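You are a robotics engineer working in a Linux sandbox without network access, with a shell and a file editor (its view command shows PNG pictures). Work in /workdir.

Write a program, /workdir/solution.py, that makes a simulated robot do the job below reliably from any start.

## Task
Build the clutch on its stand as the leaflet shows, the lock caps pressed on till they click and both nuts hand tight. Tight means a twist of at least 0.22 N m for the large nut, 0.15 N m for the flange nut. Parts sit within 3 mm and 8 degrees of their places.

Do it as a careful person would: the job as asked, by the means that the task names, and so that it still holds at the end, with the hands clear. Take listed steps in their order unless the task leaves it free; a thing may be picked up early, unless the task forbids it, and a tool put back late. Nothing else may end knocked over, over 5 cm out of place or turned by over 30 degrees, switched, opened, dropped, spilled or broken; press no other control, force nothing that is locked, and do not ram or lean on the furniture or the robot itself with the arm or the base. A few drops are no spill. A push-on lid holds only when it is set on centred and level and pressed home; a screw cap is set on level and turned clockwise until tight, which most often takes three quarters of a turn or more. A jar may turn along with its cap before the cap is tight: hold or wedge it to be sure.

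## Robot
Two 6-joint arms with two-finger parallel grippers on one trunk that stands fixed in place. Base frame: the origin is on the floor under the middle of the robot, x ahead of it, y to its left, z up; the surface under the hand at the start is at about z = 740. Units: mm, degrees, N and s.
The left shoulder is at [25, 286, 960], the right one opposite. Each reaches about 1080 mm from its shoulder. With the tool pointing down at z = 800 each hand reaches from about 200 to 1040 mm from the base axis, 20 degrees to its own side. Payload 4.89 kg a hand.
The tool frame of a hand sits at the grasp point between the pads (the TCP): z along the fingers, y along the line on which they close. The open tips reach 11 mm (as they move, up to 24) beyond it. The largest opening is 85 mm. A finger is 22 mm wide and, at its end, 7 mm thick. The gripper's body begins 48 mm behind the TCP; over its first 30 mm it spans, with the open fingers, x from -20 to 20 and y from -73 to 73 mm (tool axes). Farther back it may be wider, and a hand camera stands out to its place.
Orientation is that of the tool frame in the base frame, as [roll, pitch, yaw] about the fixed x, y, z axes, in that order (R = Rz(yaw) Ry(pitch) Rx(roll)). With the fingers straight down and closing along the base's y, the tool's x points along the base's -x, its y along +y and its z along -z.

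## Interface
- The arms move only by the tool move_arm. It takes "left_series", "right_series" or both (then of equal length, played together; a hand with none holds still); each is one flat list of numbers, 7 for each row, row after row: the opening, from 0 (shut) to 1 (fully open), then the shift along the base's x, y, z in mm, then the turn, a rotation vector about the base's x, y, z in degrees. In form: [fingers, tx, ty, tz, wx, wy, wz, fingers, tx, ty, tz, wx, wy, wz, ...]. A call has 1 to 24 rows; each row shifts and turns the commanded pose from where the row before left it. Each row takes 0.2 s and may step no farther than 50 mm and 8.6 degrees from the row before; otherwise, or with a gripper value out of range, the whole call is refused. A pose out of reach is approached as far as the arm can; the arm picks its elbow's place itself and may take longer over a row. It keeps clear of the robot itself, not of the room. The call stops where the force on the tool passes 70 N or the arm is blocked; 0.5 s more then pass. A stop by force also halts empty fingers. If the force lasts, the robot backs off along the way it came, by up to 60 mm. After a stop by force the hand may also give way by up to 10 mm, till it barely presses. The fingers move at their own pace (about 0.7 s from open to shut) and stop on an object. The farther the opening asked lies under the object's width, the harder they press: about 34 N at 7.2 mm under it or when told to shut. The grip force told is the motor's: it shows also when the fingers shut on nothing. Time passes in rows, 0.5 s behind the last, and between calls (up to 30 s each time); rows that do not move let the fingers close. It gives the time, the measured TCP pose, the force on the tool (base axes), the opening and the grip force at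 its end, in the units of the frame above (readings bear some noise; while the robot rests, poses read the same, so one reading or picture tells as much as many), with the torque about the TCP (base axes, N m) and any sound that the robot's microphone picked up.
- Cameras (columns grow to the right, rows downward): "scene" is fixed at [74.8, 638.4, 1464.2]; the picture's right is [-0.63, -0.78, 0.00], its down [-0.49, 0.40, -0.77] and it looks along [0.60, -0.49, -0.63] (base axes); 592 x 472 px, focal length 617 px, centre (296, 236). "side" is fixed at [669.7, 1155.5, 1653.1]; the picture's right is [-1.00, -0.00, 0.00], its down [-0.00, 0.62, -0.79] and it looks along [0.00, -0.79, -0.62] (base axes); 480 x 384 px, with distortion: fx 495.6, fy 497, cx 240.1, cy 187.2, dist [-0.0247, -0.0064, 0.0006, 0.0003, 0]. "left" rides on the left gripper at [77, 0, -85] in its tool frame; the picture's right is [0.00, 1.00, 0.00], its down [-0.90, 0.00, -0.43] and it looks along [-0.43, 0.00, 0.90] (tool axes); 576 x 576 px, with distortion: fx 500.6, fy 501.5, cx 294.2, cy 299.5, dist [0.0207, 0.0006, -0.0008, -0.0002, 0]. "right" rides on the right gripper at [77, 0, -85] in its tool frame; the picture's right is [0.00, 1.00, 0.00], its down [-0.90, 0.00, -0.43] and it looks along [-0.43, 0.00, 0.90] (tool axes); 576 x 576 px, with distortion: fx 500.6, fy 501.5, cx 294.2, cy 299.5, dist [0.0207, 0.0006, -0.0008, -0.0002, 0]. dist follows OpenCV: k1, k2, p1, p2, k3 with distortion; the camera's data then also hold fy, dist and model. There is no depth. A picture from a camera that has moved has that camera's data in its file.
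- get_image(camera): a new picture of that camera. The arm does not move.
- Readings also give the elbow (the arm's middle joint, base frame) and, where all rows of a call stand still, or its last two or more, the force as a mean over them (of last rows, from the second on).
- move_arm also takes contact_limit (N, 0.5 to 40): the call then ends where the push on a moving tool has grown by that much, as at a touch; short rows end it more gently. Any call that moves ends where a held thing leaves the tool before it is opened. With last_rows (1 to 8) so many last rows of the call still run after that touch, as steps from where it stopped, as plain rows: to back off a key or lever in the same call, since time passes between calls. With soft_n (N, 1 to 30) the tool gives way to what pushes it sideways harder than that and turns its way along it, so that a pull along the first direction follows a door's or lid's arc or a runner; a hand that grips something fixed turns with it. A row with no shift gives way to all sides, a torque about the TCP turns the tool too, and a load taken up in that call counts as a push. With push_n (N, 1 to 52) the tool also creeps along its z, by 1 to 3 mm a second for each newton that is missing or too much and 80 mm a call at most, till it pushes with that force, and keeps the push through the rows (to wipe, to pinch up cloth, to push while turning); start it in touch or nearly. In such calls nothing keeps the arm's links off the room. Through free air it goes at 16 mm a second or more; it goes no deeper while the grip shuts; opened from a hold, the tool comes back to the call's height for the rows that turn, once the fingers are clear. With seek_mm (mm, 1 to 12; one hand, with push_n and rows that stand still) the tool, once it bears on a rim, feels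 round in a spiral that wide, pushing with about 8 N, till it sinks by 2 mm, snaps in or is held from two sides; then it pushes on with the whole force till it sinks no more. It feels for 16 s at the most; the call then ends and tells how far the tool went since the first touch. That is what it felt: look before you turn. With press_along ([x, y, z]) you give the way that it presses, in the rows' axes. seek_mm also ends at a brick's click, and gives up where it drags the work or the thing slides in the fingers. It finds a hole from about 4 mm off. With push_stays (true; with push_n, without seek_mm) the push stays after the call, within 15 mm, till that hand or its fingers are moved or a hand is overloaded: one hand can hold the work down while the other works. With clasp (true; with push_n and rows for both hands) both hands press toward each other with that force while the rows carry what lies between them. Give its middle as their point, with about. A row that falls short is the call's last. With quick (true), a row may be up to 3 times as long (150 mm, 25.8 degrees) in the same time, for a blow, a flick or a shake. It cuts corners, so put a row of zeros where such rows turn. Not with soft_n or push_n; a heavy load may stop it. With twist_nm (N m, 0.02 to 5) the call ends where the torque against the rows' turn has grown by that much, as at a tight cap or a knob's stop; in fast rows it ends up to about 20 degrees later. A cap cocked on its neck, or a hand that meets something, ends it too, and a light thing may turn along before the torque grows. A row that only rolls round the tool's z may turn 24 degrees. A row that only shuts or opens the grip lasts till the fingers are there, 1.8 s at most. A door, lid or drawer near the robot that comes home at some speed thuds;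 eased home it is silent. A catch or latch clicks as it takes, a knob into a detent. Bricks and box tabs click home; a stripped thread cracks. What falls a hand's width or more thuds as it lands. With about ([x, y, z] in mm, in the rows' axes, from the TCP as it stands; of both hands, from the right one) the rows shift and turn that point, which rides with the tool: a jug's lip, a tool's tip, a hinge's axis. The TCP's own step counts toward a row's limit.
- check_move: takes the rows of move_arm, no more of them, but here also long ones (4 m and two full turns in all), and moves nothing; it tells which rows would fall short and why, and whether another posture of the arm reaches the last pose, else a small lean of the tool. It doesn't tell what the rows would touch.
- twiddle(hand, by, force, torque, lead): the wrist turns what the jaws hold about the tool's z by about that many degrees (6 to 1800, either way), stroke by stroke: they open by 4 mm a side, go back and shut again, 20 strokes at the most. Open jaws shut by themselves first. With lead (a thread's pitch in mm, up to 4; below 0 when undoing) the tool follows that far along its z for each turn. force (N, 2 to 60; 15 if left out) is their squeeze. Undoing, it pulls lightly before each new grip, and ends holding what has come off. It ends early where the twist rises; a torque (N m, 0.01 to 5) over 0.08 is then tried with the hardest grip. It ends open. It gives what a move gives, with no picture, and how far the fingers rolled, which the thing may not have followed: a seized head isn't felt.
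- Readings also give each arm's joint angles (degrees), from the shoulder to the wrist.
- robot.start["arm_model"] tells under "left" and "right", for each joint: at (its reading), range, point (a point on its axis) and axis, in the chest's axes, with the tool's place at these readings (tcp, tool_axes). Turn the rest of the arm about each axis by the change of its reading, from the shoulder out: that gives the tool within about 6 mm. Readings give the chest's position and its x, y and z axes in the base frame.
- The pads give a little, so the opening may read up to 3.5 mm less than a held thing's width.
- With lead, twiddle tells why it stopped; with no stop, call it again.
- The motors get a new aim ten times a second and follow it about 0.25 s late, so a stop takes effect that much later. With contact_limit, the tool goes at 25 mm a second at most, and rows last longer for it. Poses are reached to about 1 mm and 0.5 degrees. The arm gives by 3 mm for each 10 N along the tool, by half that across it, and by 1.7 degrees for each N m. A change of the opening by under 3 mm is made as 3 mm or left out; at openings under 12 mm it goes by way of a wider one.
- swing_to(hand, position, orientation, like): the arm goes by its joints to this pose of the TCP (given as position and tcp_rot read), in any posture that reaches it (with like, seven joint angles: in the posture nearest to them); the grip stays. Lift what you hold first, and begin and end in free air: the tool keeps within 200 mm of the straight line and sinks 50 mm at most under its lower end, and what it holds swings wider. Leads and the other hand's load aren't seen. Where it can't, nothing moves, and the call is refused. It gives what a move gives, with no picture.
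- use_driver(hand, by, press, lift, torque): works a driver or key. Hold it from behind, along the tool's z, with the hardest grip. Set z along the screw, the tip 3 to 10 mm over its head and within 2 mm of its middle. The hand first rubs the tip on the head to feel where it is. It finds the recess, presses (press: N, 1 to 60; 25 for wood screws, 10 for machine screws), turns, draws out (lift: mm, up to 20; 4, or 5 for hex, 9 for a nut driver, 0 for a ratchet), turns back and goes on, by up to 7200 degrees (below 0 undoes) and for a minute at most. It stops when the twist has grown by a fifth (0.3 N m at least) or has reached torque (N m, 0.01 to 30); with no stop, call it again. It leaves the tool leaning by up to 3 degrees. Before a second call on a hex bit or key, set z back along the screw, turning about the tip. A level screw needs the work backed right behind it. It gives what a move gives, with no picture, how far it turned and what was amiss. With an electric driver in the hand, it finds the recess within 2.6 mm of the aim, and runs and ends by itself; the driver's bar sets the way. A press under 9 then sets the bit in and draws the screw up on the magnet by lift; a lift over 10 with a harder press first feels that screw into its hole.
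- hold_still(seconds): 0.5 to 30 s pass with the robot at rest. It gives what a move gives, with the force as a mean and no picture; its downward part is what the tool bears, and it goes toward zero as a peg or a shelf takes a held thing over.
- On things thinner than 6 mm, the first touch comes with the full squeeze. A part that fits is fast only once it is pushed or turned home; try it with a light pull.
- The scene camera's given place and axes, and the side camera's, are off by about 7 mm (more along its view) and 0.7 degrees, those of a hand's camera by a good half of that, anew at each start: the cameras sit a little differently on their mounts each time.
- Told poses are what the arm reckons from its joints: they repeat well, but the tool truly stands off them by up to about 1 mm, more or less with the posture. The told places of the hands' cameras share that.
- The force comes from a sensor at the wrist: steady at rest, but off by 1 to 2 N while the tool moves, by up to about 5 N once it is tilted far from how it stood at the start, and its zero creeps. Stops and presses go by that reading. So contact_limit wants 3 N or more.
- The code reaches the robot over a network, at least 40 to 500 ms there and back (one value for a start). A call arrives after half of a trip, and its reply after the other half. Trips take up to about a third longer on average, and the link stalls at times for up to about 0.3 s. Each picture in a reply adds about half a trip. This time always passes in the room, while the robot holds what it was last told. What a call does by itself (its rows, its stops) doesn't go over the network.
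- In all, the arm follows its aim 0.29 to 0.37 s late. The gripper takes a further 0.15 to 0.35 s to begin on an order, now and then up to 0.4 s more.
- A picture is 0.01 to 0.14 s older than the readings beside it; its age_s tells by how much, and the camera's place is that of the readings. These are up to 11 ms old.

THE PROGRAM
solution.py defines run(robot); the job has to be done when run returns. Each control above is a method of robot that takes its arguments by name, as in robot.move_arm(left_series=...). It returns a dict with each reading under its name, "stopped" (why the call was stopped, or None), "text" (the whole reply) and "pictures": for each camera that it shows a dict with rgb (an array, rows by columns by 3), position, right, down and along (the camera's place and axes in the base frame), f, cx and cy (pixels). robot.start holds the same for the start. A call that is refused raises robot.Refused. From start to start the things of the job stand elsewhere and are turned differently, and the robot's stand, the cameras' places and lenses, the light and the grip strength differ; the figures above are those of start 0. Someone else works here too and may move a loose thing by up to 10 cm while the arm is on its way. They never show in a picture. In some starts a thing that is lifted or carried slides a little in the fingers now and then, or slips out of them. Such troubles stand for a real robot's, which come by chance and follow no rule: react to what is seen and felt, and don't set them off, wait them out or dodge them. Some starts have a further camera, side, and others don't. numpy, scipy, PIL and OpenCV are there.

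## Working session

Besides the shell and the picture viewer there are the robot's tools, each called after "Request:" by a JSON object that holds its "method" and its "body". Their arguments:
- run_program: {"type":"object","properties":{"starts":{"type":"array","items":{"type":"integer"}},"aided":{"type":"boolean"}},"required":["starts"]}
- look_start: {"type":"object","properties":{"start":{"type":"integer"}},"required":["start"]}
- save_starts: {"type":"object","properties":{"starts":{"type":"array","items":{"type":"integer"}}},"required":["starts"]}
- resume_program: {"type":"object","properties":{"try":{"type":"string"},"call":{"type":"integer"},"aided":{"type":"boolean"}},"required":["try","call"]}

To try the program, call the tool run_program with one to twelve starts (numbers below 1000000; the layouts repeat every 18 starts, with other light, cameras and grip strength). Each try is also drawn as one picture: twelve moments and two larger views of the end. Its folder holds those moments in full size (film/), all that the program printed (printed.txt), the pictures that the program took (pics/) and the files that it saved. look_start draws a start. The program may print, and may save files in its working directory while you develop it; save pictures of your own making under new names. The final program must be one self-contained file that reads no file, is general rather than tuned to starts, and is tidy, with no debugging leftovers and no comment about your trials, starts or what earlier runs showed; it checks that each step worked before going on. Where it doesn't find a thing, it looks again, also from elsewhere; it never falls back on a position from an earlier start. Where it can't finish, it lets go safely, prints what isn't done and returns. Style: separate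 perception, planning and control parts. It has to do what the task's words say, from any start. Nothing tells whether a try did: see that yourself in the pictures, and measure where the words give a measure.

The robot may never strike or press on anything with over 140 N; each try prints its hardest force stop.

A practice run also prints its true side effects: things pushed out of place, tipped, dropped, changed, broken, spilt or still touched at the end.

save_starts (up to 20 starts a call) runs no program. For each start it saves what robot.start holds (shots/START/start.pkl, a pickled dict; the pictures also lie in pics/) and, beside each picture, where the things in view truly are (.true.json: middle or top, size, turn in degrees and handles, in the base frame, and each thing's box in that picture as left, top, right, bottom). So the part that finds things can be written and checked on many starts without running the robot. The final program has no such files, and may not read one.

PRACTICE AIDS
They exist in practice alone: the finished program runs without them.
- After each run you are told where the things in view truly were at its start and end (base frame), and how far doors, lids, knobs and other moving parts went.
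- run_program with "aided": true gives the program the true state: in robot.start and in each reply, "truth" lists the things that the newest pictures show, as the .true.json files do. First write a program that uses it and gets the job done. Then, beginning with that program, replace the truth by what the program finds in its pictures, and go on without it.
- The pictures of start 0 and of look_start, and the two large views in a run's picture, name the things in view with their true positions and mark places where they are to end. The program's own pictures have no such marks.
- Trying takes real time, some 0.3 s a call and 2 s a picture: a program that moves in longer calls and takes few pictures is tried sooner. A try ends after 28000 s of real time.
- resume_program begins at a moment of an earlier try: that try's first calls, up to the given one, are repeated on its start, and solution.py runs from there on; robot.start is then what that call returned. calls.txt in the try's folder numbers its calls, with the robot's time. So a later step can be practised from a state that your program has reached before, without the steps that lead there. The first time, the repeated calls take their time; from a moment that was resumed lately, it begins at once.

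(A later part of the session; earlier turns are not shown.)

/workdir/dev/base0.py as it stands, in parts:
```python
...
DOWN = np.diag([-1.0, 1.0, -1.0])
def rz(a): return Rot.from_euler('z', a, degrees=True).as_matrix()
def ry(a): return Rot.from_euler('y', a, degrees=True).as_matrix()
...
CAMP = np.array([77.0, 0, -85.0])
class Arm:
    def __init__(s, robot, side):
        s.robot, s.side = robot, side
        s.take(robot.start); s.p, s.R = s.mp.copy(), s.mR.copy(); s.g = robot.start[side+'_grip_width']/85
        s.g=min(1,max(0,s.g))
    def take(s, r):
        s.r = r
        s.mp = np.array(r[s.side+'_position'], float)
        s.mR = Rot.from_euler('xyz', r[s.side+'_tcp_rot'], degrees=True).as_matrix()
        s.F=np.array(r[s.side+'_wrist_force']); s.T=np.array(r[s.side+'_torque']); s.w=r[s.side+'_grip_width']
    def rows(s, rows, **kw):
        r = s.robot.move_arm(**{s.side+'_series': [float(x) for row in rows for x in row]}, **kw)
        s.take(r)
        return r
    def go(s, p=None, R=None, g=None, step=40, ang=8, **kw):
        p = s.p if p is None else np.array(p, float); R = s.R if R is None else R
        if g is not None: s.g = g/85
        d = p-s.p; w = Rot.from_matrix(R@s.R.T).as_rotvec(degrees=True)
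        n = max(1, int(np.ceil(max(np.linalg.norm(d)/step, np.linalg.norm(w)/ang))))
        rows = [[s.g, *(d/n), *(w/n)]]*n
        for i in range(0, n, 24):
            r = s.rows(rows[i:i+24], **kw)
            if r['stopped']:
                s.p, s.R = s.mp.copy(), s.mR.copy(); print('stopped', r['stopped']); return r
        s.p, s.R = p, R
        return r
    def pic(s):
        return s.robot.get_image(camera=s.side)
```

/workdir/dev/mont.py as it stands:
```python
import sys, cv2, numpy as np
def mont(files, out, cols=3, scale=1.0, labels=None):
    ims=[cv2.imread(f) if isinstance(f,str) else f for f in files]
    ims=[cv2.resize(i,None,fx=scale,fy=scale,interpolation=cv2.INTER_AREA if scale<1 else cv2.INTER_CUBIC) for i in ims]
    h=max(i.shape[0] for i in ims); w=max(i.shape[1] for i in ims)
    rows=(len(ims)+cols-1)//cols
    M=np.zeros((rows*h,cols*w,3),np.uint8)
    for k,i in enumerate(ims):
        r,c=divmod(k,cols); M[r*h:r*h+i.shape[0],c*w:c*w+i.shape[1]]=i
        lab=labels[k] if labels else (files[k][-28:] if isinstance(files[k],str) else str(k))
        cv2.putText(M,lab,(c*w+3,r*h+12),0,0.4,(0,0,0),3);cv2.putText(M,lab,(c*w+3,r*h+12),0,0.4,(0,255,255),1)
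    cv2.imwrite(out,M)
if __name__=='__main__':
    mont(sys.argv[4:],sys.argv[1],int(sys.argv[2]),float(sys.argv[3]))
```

View /workdir/view/a.png

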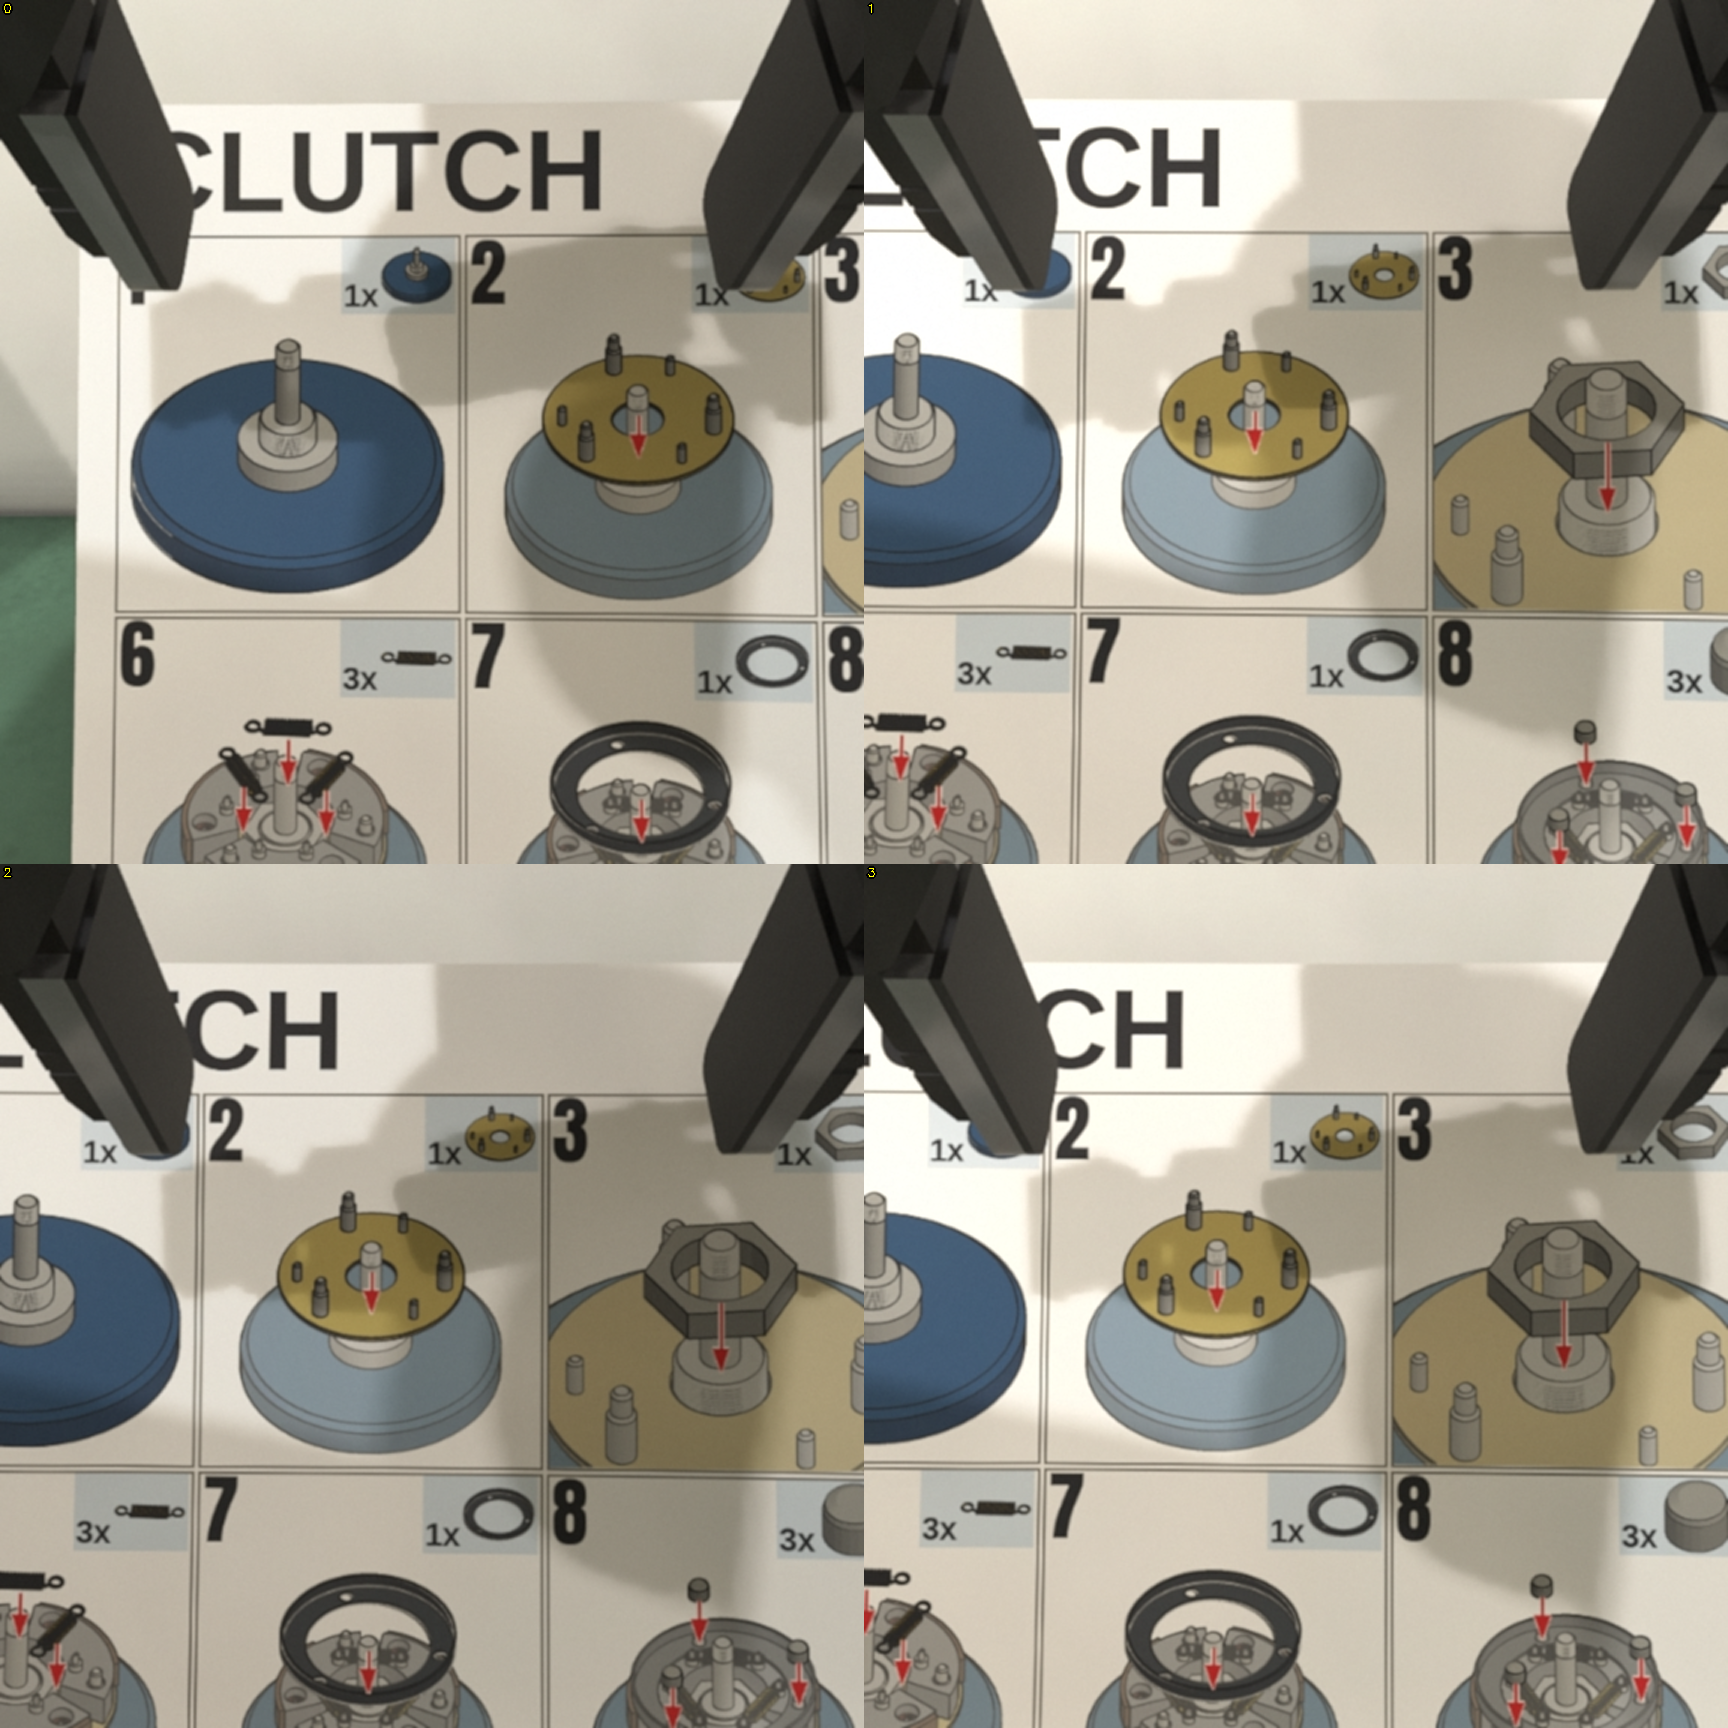

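View /workdir/view/b.png

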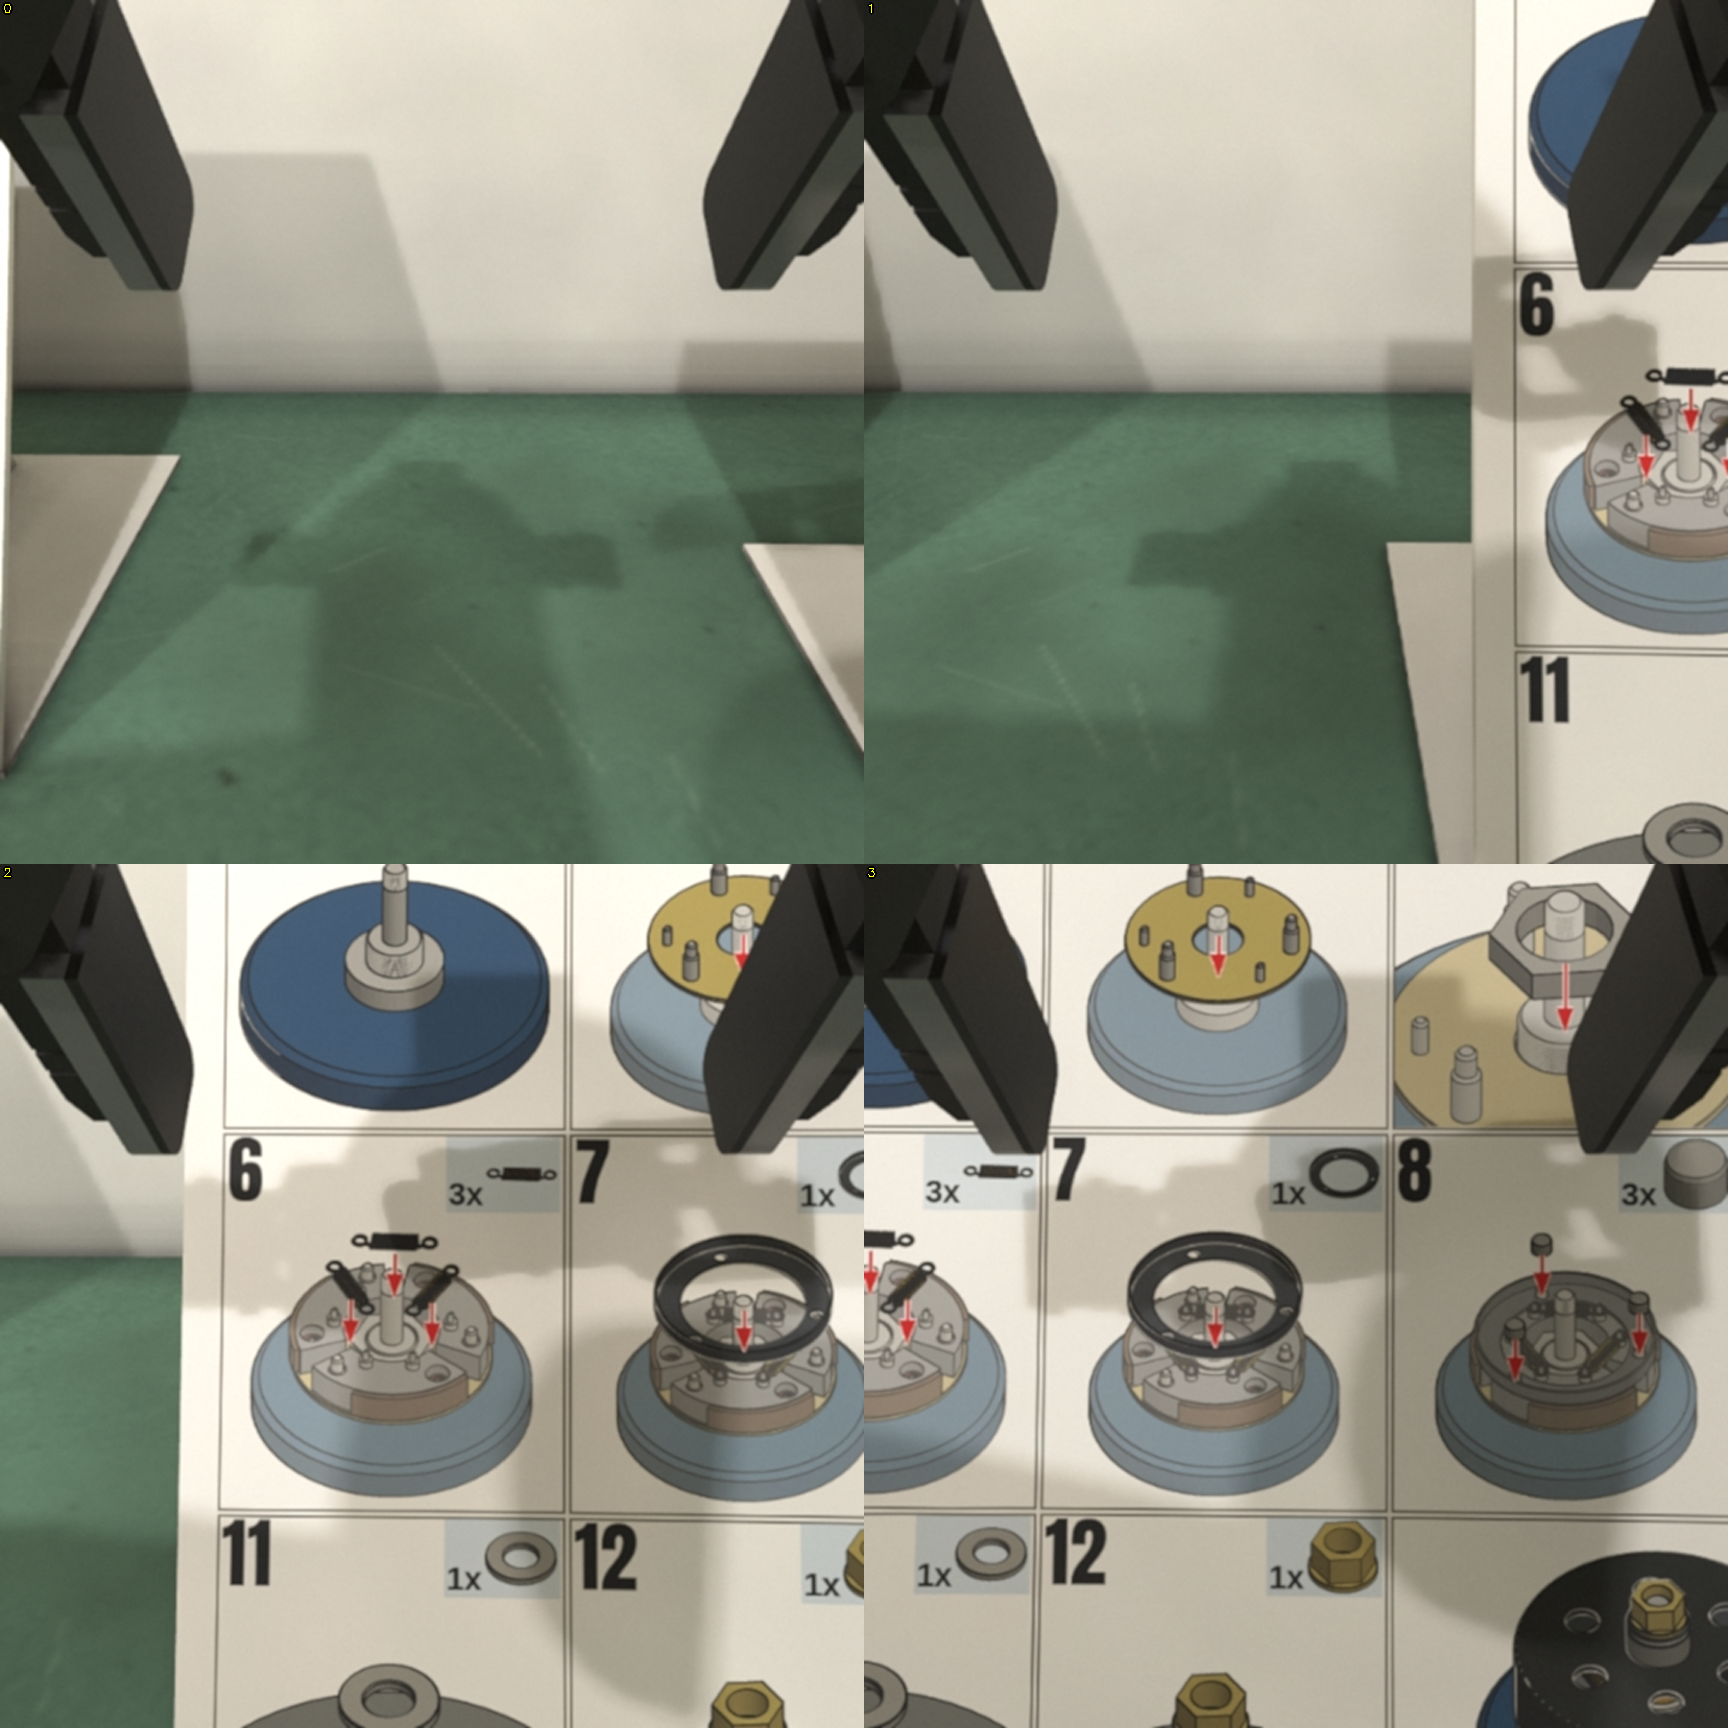

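```bash
cd /workdir && python3 - <<'E'
s=open('dev/base0.py').read()
s=s.replace("""        s.p, s.R = p, R
        return r""","""        s.p, s.R = p, R
        if np.linalg.norm(s.mp-p)>4:
            print('short', s.side, p.round(), s.mp, r['text'][:200]); s.p, s.R = s.mp.copy(), s.mR.copy()
        return r""")
open('dev/base0.py','w').write(s)
E
cat dev/base0.py > solution.py; cat >> solution.py <<'E'
def run(robot):
    L, Rr = Arm(robot,'left'), Arm(robot,'right')
    R = ry(-35.6)@DOWN
    n = np.array([-0.875,0,0.48])
    b = np.array([945,0,740.]); t=np.array([1090,0,1003.])
    for A,lst in ((L,((0.18,(110,20)),)),(Rr,((0.72,(-120,)),(0.45,(-120,-40)),(0.18,(-90,))))):
        p0=A.p.copy()
        for fr, ys in lst:
            for y in ys:
                c = b+(t-b)*fr+n*160+[0,y,0]
                A.go(c-R@CAMP+[-30,0,40], R)
                A.go(c-R@CAMP, R)
                A.pic()
        A.go(A.p+[-60,0,100]); A.go(p0,DOWN)
E
```

```text
(no output)
```

Request:
{"method": "run_program", "body": {"starts": [0], "aided": true}}

```text
start 0: the program ran to its end; ended at 29 s after 22 calls; force stops 0; side effects: none; picture: runs/003_start0/film.png
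truly, at the start (base frame, mm): clutch stand middle [687.0, -1.0, 787.0], turned -152.0 degrees; drive plate middle [782.0, 248.0, 777.0], turned -90.0 degrees; clutch drum middle [807.0, 406.0, 771.0], turned -166.0 degrees; retaining ring middle [641.0, 469.0, 753.0], turned 105.0 degrees; brass spacer middle [653.0, 130.0, 747.0], turned 169.0 degrees; thick washer middle [600.0, 280.0, 761.0], turned -90.0 degrees; clutch shoe middle [865.0, -162.0, 760.0], turned 56.0 degrees; rubber damper middle [581.0, -130.0, 746.0], turned 93.0 degrees; clutch spring middle [580.0, -351.0, 753.0], turned 173.0 degrees; clutch shoe middle [610.0, -263.0, 762.0], turned -126.0 degrees; rubber damper middle [717.0, -233.0, 755.0], turned -18.0 degrees; clutch spring middle [869.0, -277.0, 747.0], turned 29.0 degrees; clutch shoe middle [801.0, -409.0, 762.0], turned 53.0 degrees; rubber damper middle [711.0, -435.0, 746.0], turned 107.0 degrees; clutch spring middle [655.0, -131.0, 744.0], turned -164.0 degrees; large nut middle [686.0, 354.0, 754.0], turned -57.0 degrees
truly, at the end (base frame, mm): clutch stand middle [687.0, -1.0, 787.0], turned -152.0 degrees; drive plate middle [782.0, 248.0, 777.0], turned -90.0 degrees; clutch drum middle [807.0, 406.0, 771.0], turned -166.0 degrees; retaining ring middle [641.0, 469.0, 753.0], turned 105.0 degrees; brass spacer middle [653.0, 130.0, 747.0], turned 169.0 degrees; thick washer middle [600.0, 280.0, 761.0], turned -90.0 degrees; clutch shoe middle [865.0, -162.0, 760.0], turned 56.0 degrees; rubber damper middle [581.0, -130.0, 746.0], turned 93.0 degrees; clutch spring middle [580.0, -351.0, 753.0], turned 173.0 degrees; clutch shoe middle [610.0, -263.0, 762.0], turned -126.0 degrees; rubber damper middle [717.0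, -233.0, 755.0], turned -18.0 degrees; clutch spring middle [869.0, -277.0, 747.0], turned 29.0 degrees; clutch shoe middle [801.0, -409.0, 762.0], turned 53.0 degrees; rubber damper middle [711.0, -435.0, 746.0], turned 107.0 degrees; clutch spring middle [655.0, -131.0, 744.0], turned -164.0 degrees; large nut middle [686.0, 354.0, 754.0], turned -57.0 degrees
```

```bash
cd /workdir && python3 - <<'E'
import sys,glob,cv2
sys.path.insert(0,'dev')
from mont import mont
fs=[f for f in sorted(glob.glob('runs/003_start0/pics/*.png')) if '/000_' not in f]
ims=[cv2.rotate(cv2.imread(f),cv2.ROTATE_180)[100:500] for f in fs]
mont(ims,'view/a.png',2,1.5)
E
```

```text
(no output)
```

View /workdir/view/a.png

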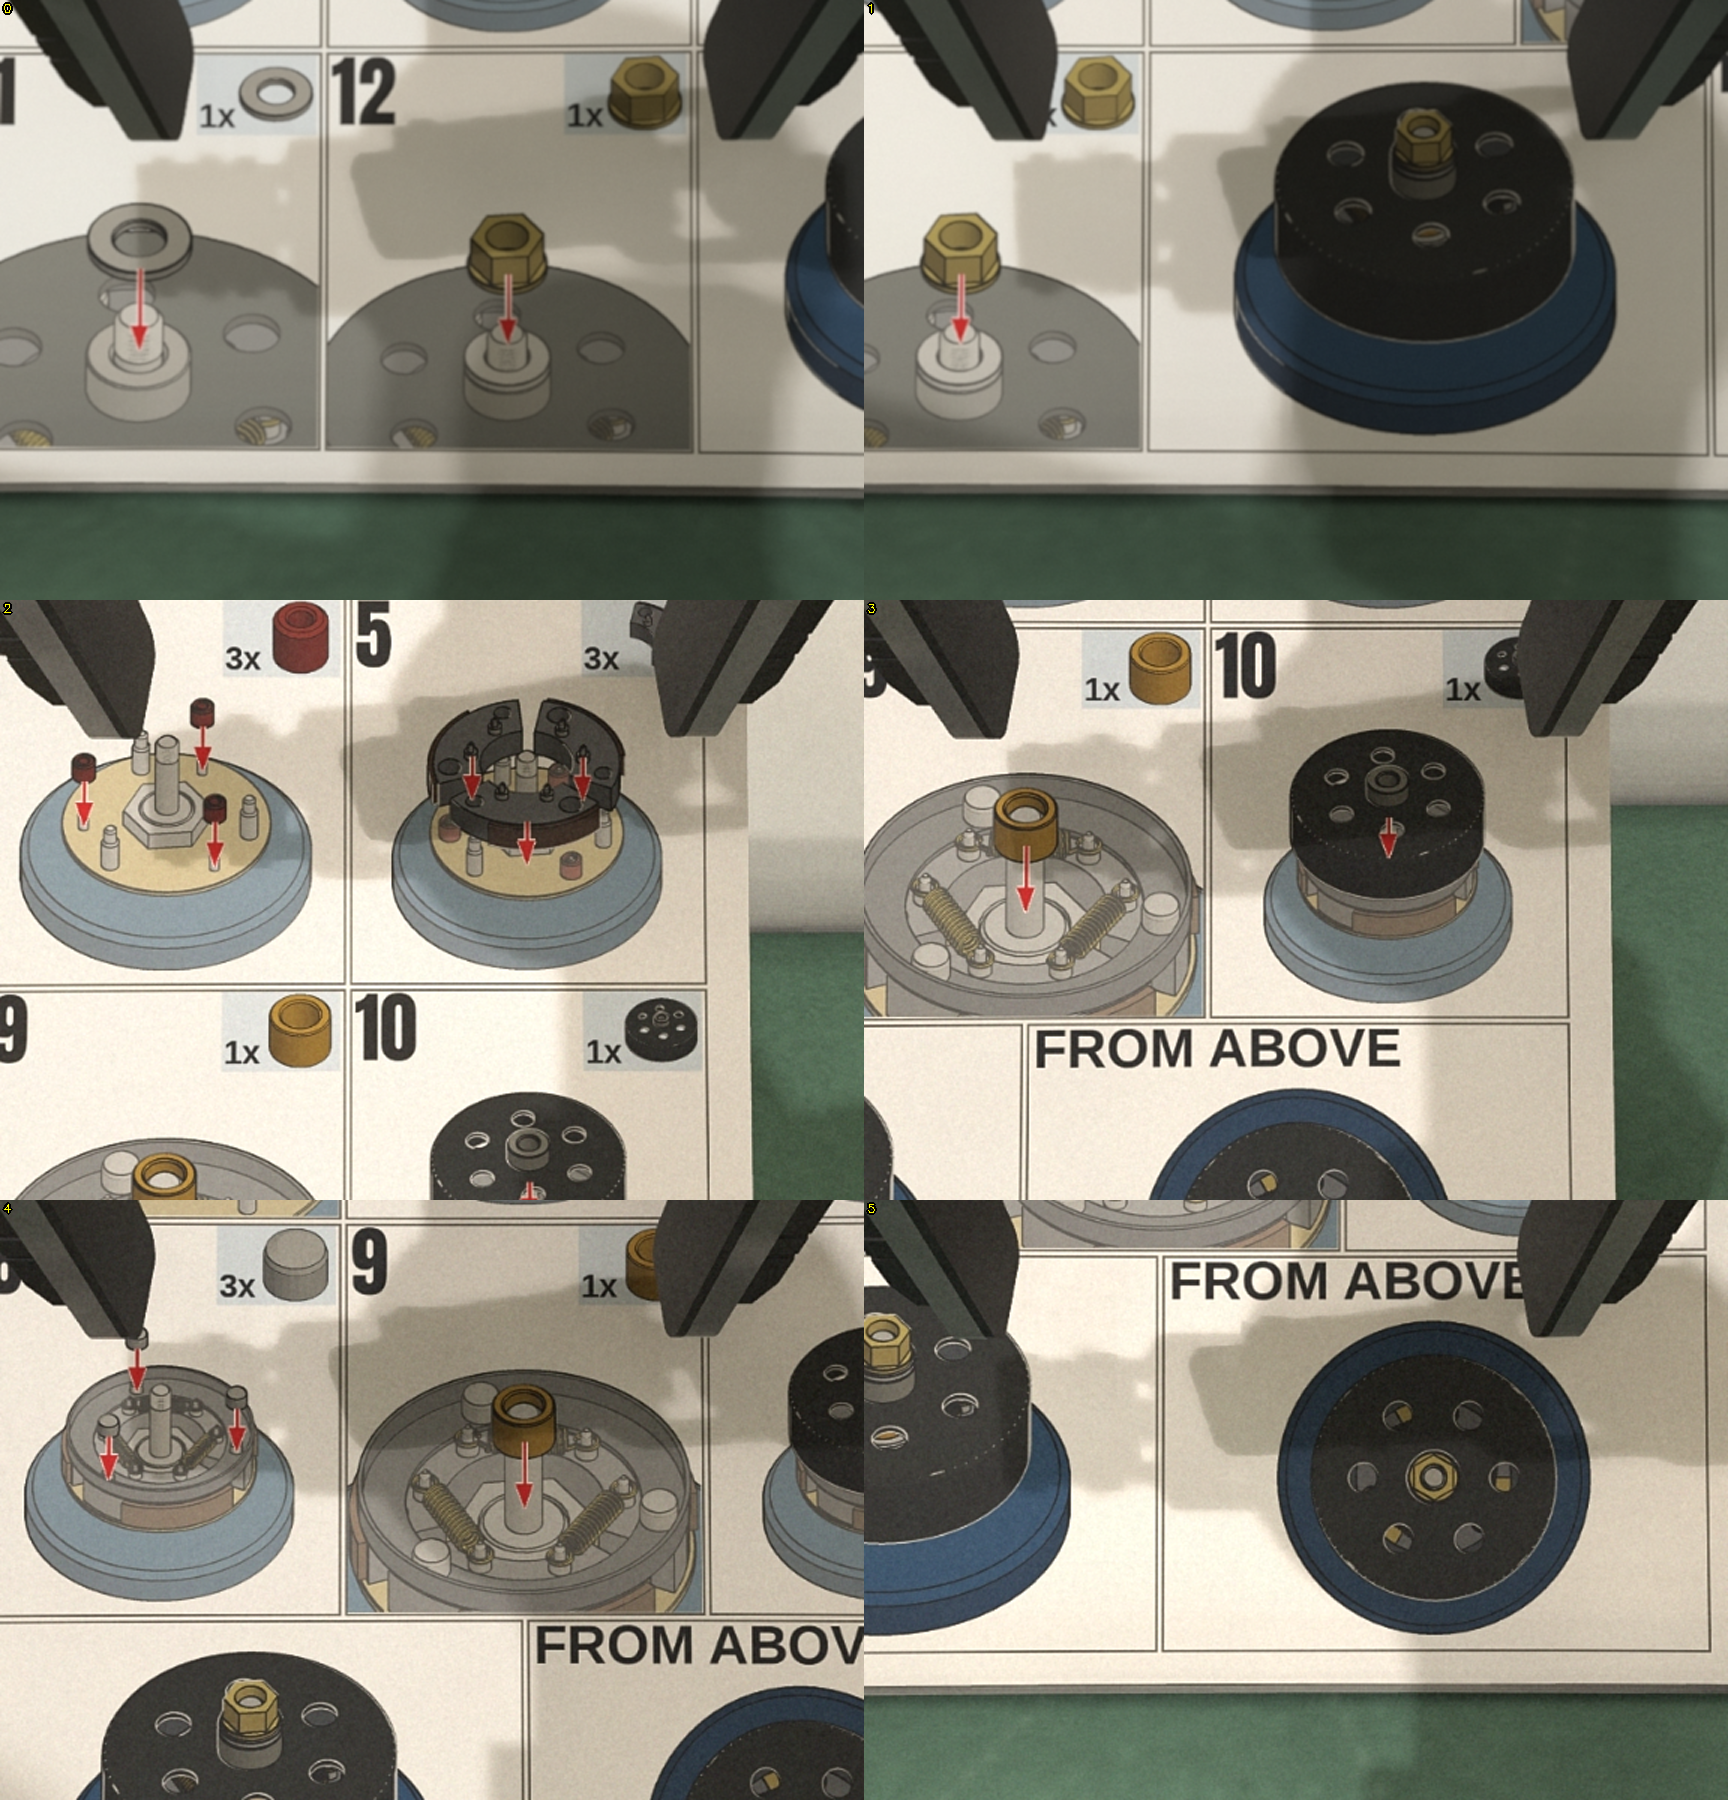

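```bash
cd /workdir
cat dev/base0.py > solution.py; cat >> solution.py <<'E'
AL=np.array([-np.sin(np.radians(25.5)),0,np.cos(np.radians(25.5))])
def run(robot):
    L, Rr = Arm(robot,'left'), Arm(robot,'right')
    log=[]
    def look(A,name,p,yaw,tilt,d):
        R=rz(yaw)@ry(-tilt)@DOWN
        c=np.array(p)-R@AL*d
        A.go(c-R@CAMP,R,step=30)
        A.go()
        snap(A,name,yaw,tilt)
    def snap(A,name,yaw=0,tilt=0):
        r=A.pic()
        log.append(dict(side=A.side,name=name,yaw=yaw,tilt=tilt,pic=r['pictures'][A.side],read={k:v for k,v in A.r.items() if k not in('pictures','truth')},cp=A.p.copy(),cR=A.R.copy()))
    for A,things in ((L,dict(stand=(687,-1,800,170),spacer=(653,130,750,140),flange=(622,222,755,140),washer=(600,280,761,135),nut=(686,354,755,150),plate=(782,248,775,150),drum=(807,406,785,150),ring=(641,469,755,160))),
                     (Rr,dict(stand=(687,-1,800,170),shoe=(610,-263,765,140),spring=(580,-351,753,135),damper=(717,-233,755,135),cap=(660,-402,753,135),spring2=(655,-131,744,150)))):
        p0=A.p.copy()
        for g in (85,60,40,20,10,0,85):
            A.go(g=g); A.go(); snap(A,'fingers')
        for name,(x,y,z,d) in things.items():
            A.go([x,y,900],DOWN)
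            for yaw,tilt in ((0,0),(0,-25.5),(0,25),(-90,0),(-140,0),(90,0),(140,0)):
                if name=='spring2' and abs(yaw)>100: continue
                A.go(A.p+[0,0,30])
                look(A,name,(x,y,z),yaw,tilt,d+(20 if tilt>0 else 0)+(10 if tilt<0 else 0))
            A.go([A.p[0],A.p[1],900])
        A.go(p0,DOWN)
    pickle.dump(log,open('log.pkl','wb'))
E
```

```text
(no output)
```

Request:
{"method": "run_program", "body": {"starts": [0], "aided": true}}

```text
start 0: the program ran to its end; ended at 512 s after 456 calls; force stops 0; side effects: none; picture: runs/004_start0/film.png
truly, at the start (base frame, mm): clutch stand middle [687.0, -1.0, 787.0], turned -152.0 degrees; drive plate middle [782.0, 248.0, 777.0], turned -90.0 degrees; clutch drum middle [807.0, 406.0, 771.0], turned -166.0 degrees; retaining ring middle [641.0, 469.0, 753.0], turned 105.0 degrees; brass spacer middle [653.0, 130.0, 747.0], turned 169.0 degrees; thick washer middle [600.0, 280.0, 761.0], turned -90.0 degrees; clutch shoe middle [865.0, -162.0, 760.0], turned 56.0 degrees; rubber damper middle [581.0, -130.0, 746.0], turned 93.0 degrees; clutch spring middle [580.0, -351.0, 753.0], turned 173.0 degrees; clutch shoe middle [610.0, -263.0, 762.0], turned -126.0 degrees; rubber damper middle [717.0, -233.0, 755.0], turned -18.0 degrees; clutch spring middle [869.0, -277.0, 747.0], turned 29.0 degrees; clutch shoe middle [801.0, -409.0, 762.0], turned 53.0 degrees; rubber damper middle [711.0, -435.0, 746.0], turned 107.0 degrees; clutch spring middle [655.0, -131.0, 744.0], turned -164.0 degrees; large nut middle [686.0, 354.0, 754.0], turned -57.0 degrees
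truly, at the end (base frame, mm): clutch stand middle [687.0, -1.0, 787.0], turned -152.0 degrees; drive plate middle [782.0, 248.0, 777.0], turned -90.0 degrees; clutch drum middle [807.0, 406.0, 771.0], turned -166.0 degrees; retaining ring middle [641.0, 469.0, 753.0], turned 105.0 degrees; brass spacer middle [653.0, 130.0, 747.0], turned 169.0 degrees; thick washer middle [600.0, 280.0, 761.0], turned -90.0 degrees; clutch shoe middle [865.0, -162.0, 760.0], turned 56.0 degrees; rubber damper middle [581.0, -130.0, 746.0], turned 93.0 degrees; clutch spring middle [580.0, -351.0, 753.0], turned 173.0 degrees; clutch shoe middle [610.0, -263.0, 762.0], turned -126.0 degrees; rubber damper middle [717.0, -233.0, 755.0], turned -18.0 degrees; clutch spring middle [869.0, -277.0, 747.0], turned 29.0 degrees; clutch shoe middle [801.0, -409.0, 762.0], turned 53.0 degrees; rubber damper middle [711.0, -435.0, 746.0], turned 107.0 degrees; clutch spring middle [655.0, -131.0, 744.0], turned -164.0 degrees; large nut middle [686.0, 354.0, 754.0], turned -57.0 degrees
: 422.4
left_position: [538.7, 156.1, 1086.2]
left_tcp_rot: [-179.7, -0.1, 179.6]
left_wrist_force: [-0.4, -1.2, -0.3]
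left_torque: [0.16, -0.08, 0.0]
left_grip_width: 85.0
left_finger_force: 0.0
short right [ 703. -233.  809.] [ 571.2 -359.3  989. ] clock: 425.7
left_position: [538.6, 156.1, 1086.2]
left_tcp_rot: [-179.7, -0.1, 179.6]
left_wrist_force: [-0.2, -1.0, 0.2]
left_torque: [0.13, -0.06, -0.01]
left_grip_width: 85.0
left_finger_force: 0.
short right [ 717. -214.  792.] [ 706.3 -237.8  814.6] clock: 439.8
left_position: [538.6, 156.1, 1086.2]
left_tcp_rot: [-179.7, -0.1, 179.6]
left_wrist_force: [0.3, -0.5, -0.4]
left_torque: [0.05, 0.01, -0.02]
left_grip_width: 85.0
left_finger_force: 0.0
short right [ 703. -221.  792.] [ 705.8 -238.   844.3] clock: 443.1
left_position: [538.6, 156.2, 1086.2]
left_tcp_rot: [-179.7, -0.1, 179.6]
left_wrist_force: [-0.1, -1.1, -0.9]
left_torque: [0.17, -0.04, 0.0]
left_grip_width: 85.0
left_finger_force: 0.0
short right [ 660. -383.  790.] [ 650.4 -405.9  808.8] clock: 476.7
left_position: [538.6, 156.1, 1086.2]
left_tcp_rot: [-179.7, -0.1, 179.6]
left_wrist_force: [-0.3, 0.2, 0.2]
left_torque: [-0.04, -0.07, 0.0]
left_grip_width: 85.0
left_finger_force: 0.1

short right [ 646. -390.  790.] [ 650.1 -405.8  838.1] clock: 480.0
left_position: [538.6, 156.1, 1086.2]
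left_tcp_rot: [-179.7, -0.1, 179.6]
left_wrist_force: [0.3, -0.5, -0.3]
left_torque: [0.07, 0.01, -0.02]
left_grip_width: 85.0
left_finger_force: 0.1
short right [ 655. -131.  900.] [ 650.4 -406.7  900. ] clock: 483.5
left_position: [538.6, 156.1, 1086.2]
left_tcp_rot: [-179.7, -0.1, 179.6]
left_wrist_force: [0.1, -0.9, 0.3]
left_torque: [0.14, -0.02, -0.01]
left_grip_width: 85.0
left_finger_force: 0.0
short right [ 667. -131.  794.] [ 650.4 -406.7  930.3] clock: 485.5
left_position: [538.6, 156.1, 1086.2]
left_tcp_rot: [-179.7, -0.1, 179.6]
left_wrist_force: [-0.1, -0.9, 0.4]
left_torque: [0.13, -0.05, 0.0]
left_grip_width: 85.0
left_finger_force: 0.0

short right [ 688. -131.  794.] [ 649.9 -406.5  959.7] clock: 488.8
left_position: [538.6, 156.1, 1086.2]
left_tcp_rot: [-179.7, -0.1, 179.6]
left_wrist_force: [-0.1, -0.6, 0.5]
left_torque: [0.1, -0.05, -0.01]
left_grip_width: 85.0
left_finger_force: 0.1
short right [ 630. -131.  808.] [ 649.9 -407.1  988.4] clock: 492.1
left_position: [538.6, 156.1, 1086.2]
left_tcp_rot: [-179.7, -0.1, 179.6]
left_wrist_force: [-0.2, -0.2, 0.2]
left_torque: [0.04, -0.06, 0.0]
left_grip_width: 85.0
left_finger_force: 0.0
```

```bash
cd /workdir && python3 - <<'E'
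s=open('dev/base0.py').read()
a=s.index("        d = p-s.p;"); b=s.index("        for i in range(0, n, 24)")
s=s[:a]+"""        d = p-s.p
        y0,t0=split(s.R); y1,t1=split(R)
        n = max(1, int(np.ceil(max(np.linalg.norm(d)/step, np.hypot(y1-y0,np.linalg.norm(t1-t0))*1.02/ang))))
        while True:
            Rs=[Rot.from_rotvec(t0+(t1-t0)*k/n,degrees=True).as_matrix()@rz(y0+(y1-y0)*k/n)@DOWN for k in range(n+1)]
            rows = [[s.g, *(d/n), *Rot.from_matrix(Rs[k+1]@Rs[k].T).as_rotvec(degrees=True)] for k in range(n)]
            if max(np.linalg.norm(r[4:]) for r in rows)<8.5: break
            n+=1
"""+s[b:]
s=s.replace("class Arm:","""def split(R):
    z=R[:,2]; ax=np.cross([0,0,-1],z); n=np.linalg.norm(ax)
    t=ax/n*np.degrees(np.arctan2(n,-z[2])) if n>1e-9 else np.zeros(3)
    Y=Rot.from_rotvec(-t,degrees=True).as_matrix()@R@DOWN.T
    return np.degrees(np.arctan2(Y[1,0],Y[0,0])), t
class Arm:""").replace(", r['text'][:200]",", r['text'][-200:]")
open('dev/base0.py','w').write(s)
t=open('solution.py').read()
open('solution.py','w').write(s+t[t.index('AL=np'):])
E
```

```text
(no output)
```

Request:
{"method": "run_program", "body": {"starts": [0], "aided": true}}

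```text
start 0: the program ran to its end; ended at 629 s after 469 calls; force stops 0; side effects: none; picture: runs/005_start0/film.png
truly, at the start (base frame, mm): clutch stand middle [687.0, -1.0, 787.0], turned -152.0 degrees; drive plate middle [782.0, 248.0, 777.0], turned -90.0 degrees; clutch drum middle [807.0, 406.0, 771.0], turned -166.0 degrees; retaining ring middle [641.0, 469.0, 753.0], turned 105.0 degrees; brass spacer middle [653.0, 130.0, 747.0], turned 169.0 degrees; thick washer middle [600.0, 280.0, 761.0], turned -90.0 degrees; clutch shoe middle [865.0, -162.0, 760.0], turned 56.0 degrees; rubber damper middle [581.0, -130.0, 746.0], turned 93.0 degrees; clutch spring middle [580.0, -351.0, 753.0], turned 173.0 degrees; clutch shoe middle [610.0, -263.0, 762.0], turned -126.0 degrees; rubber damper middle [717.0, -233.0, 755.0], turned -18.0 degrees; clutch spring middle [869.0, -277.0, 747.0], turned 29.0 degrees; clutch shoe middle [801.0, -409.0, 762.0], turned 53.0 degrees; rubber damper middle [711.0, -435.0, 746.0], turned 107.0 degrees; clutch spring middle [655.0, -131.0, 744.0], turned -164.0 degrees; large nut middle [686.0, 354.0, 754.0], turned -57.0 degrees
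truly, at the end (base frame, mm): clutch stand middle [687.0, -1.0, 787.0], turned -152.0 degrees; drive plate middle [782.0, 248.0, 777.0], turned -90.0 degrees; clutch drum middle [807.0, 406.0, 771.0], turned -166.0 degrees; retaining ring middle [641.0, 469.0, 753.0], turned 105.0 degrees; brass spacer middle [653.0, 130.0, 747.0], turned 169.0 degrees; thick washer middle [600.0, 280.0, 761.0], turned -90.0 degrees; clutch shoe middle [865.0, -162.0, 760.0], turned 56.0 degrees; rubber damper middle [581.0, -130.0, 746.0], turned 93.0 degrees; clutch spring middle [580.0, -351.0, 753.0], turned 173.0 degrees; clutch shoe middle [610.0, -263.0, 762.0], turned -126.0 degrees; rubber damper middle [663.0, -236.0, 755.0], turned 2.0 degrees; clutch spring middle [869.0, -277.0, 747.0], turned 29.0 degrees; clutch shoe middle [801.0, -409.0, 762.0], turned 53.0 degrees; rubber damper middle [711.0, -435.0, 746.0], turned 107.0 degrees; clutch spring middle [655.0, -131.0, 744.0], turned -164.0 degrees; large nut middle [686.0, 354.0, 754.0], turned -57.0 degrees
short left [600. 299. 798.] [601.9 295.1 798.4] ]
right_elbow: [169.0, -416.9, 1371.1]
left joints allow a turn about the tool's z of: [260.0, -80.0]
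chest position: [0.1, -0.0, 960.0]
chest axes: [[1.0, 0.0, 0.0], [0.0, 1.0, 0.0], [0.0, 0.0, 1.0]]
short left [797. 414. 835.] [795.1 416.4 832.6] ]
right_elbow: [169.3, -417.0, 1371.2]
left joints allow a turn about the tool's z of: [300.0, -40.0]
chest position: [0.1, -0.0, 960.0]
chest axes: [[1.0, 0.0, 0.0], [0.0, 1.0, 0.0], [0.0, 0.0, 1.0]]
short right [ 660. -402.  900.] [ 659.  -406.1  900.6] right_elbow: [213.1, -444.0, 1356.0]
right joints allow a turn about the tool's z of: [180.0, -160.0]
chest position: [0.1, -0.0, 960.0]
chest axes: [[1.0, 0.0, 0.0], [0.0, 1.0, 0.0], [0.0, 0.0, 1.0]]
```

```bash
cd /workdir && cat > dev/showlog.py <<'E'
import sys,pickle,cv2
sys.path.insert(0,'dev')
from mont import mont
log=pickle.load(open(sys.argv[1]+'/log.pkl','rb'))
sel=[]
for spec in sys.argv[4:]:
    n,ix=spec.split(':'); l=[e for e in log if e['name']==n]
    sel+=[l[int(i)] for i in ix.split(',')]
mont([e['pic']['rgb'][:,:,::-1].copy() for e in sel],sys.argv[2],int(sys.argv[3]),1,['%s %s y%d t%d'%(e['side'],e['name'],e['yaw'],e['tilt']) for e in sel])
E
python3 dev/showlog.py runs/005_start0 view/a.png 3 stand:0,1,2 plate:0,1,2 ring:0,1,2;python3 dev/showlog.py runs/005_start0 view/b.png 3 shoe:0,1,2 spring:0,1,3 cap:2 damper:2 spring2:3; python3 dev/showlog.py runs/005_start0 view/c.png 3 drum:0,2 nut:2 washer:2 flange:2 spacer:2 fingers:3,5,12
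```

```text
(no output)
```

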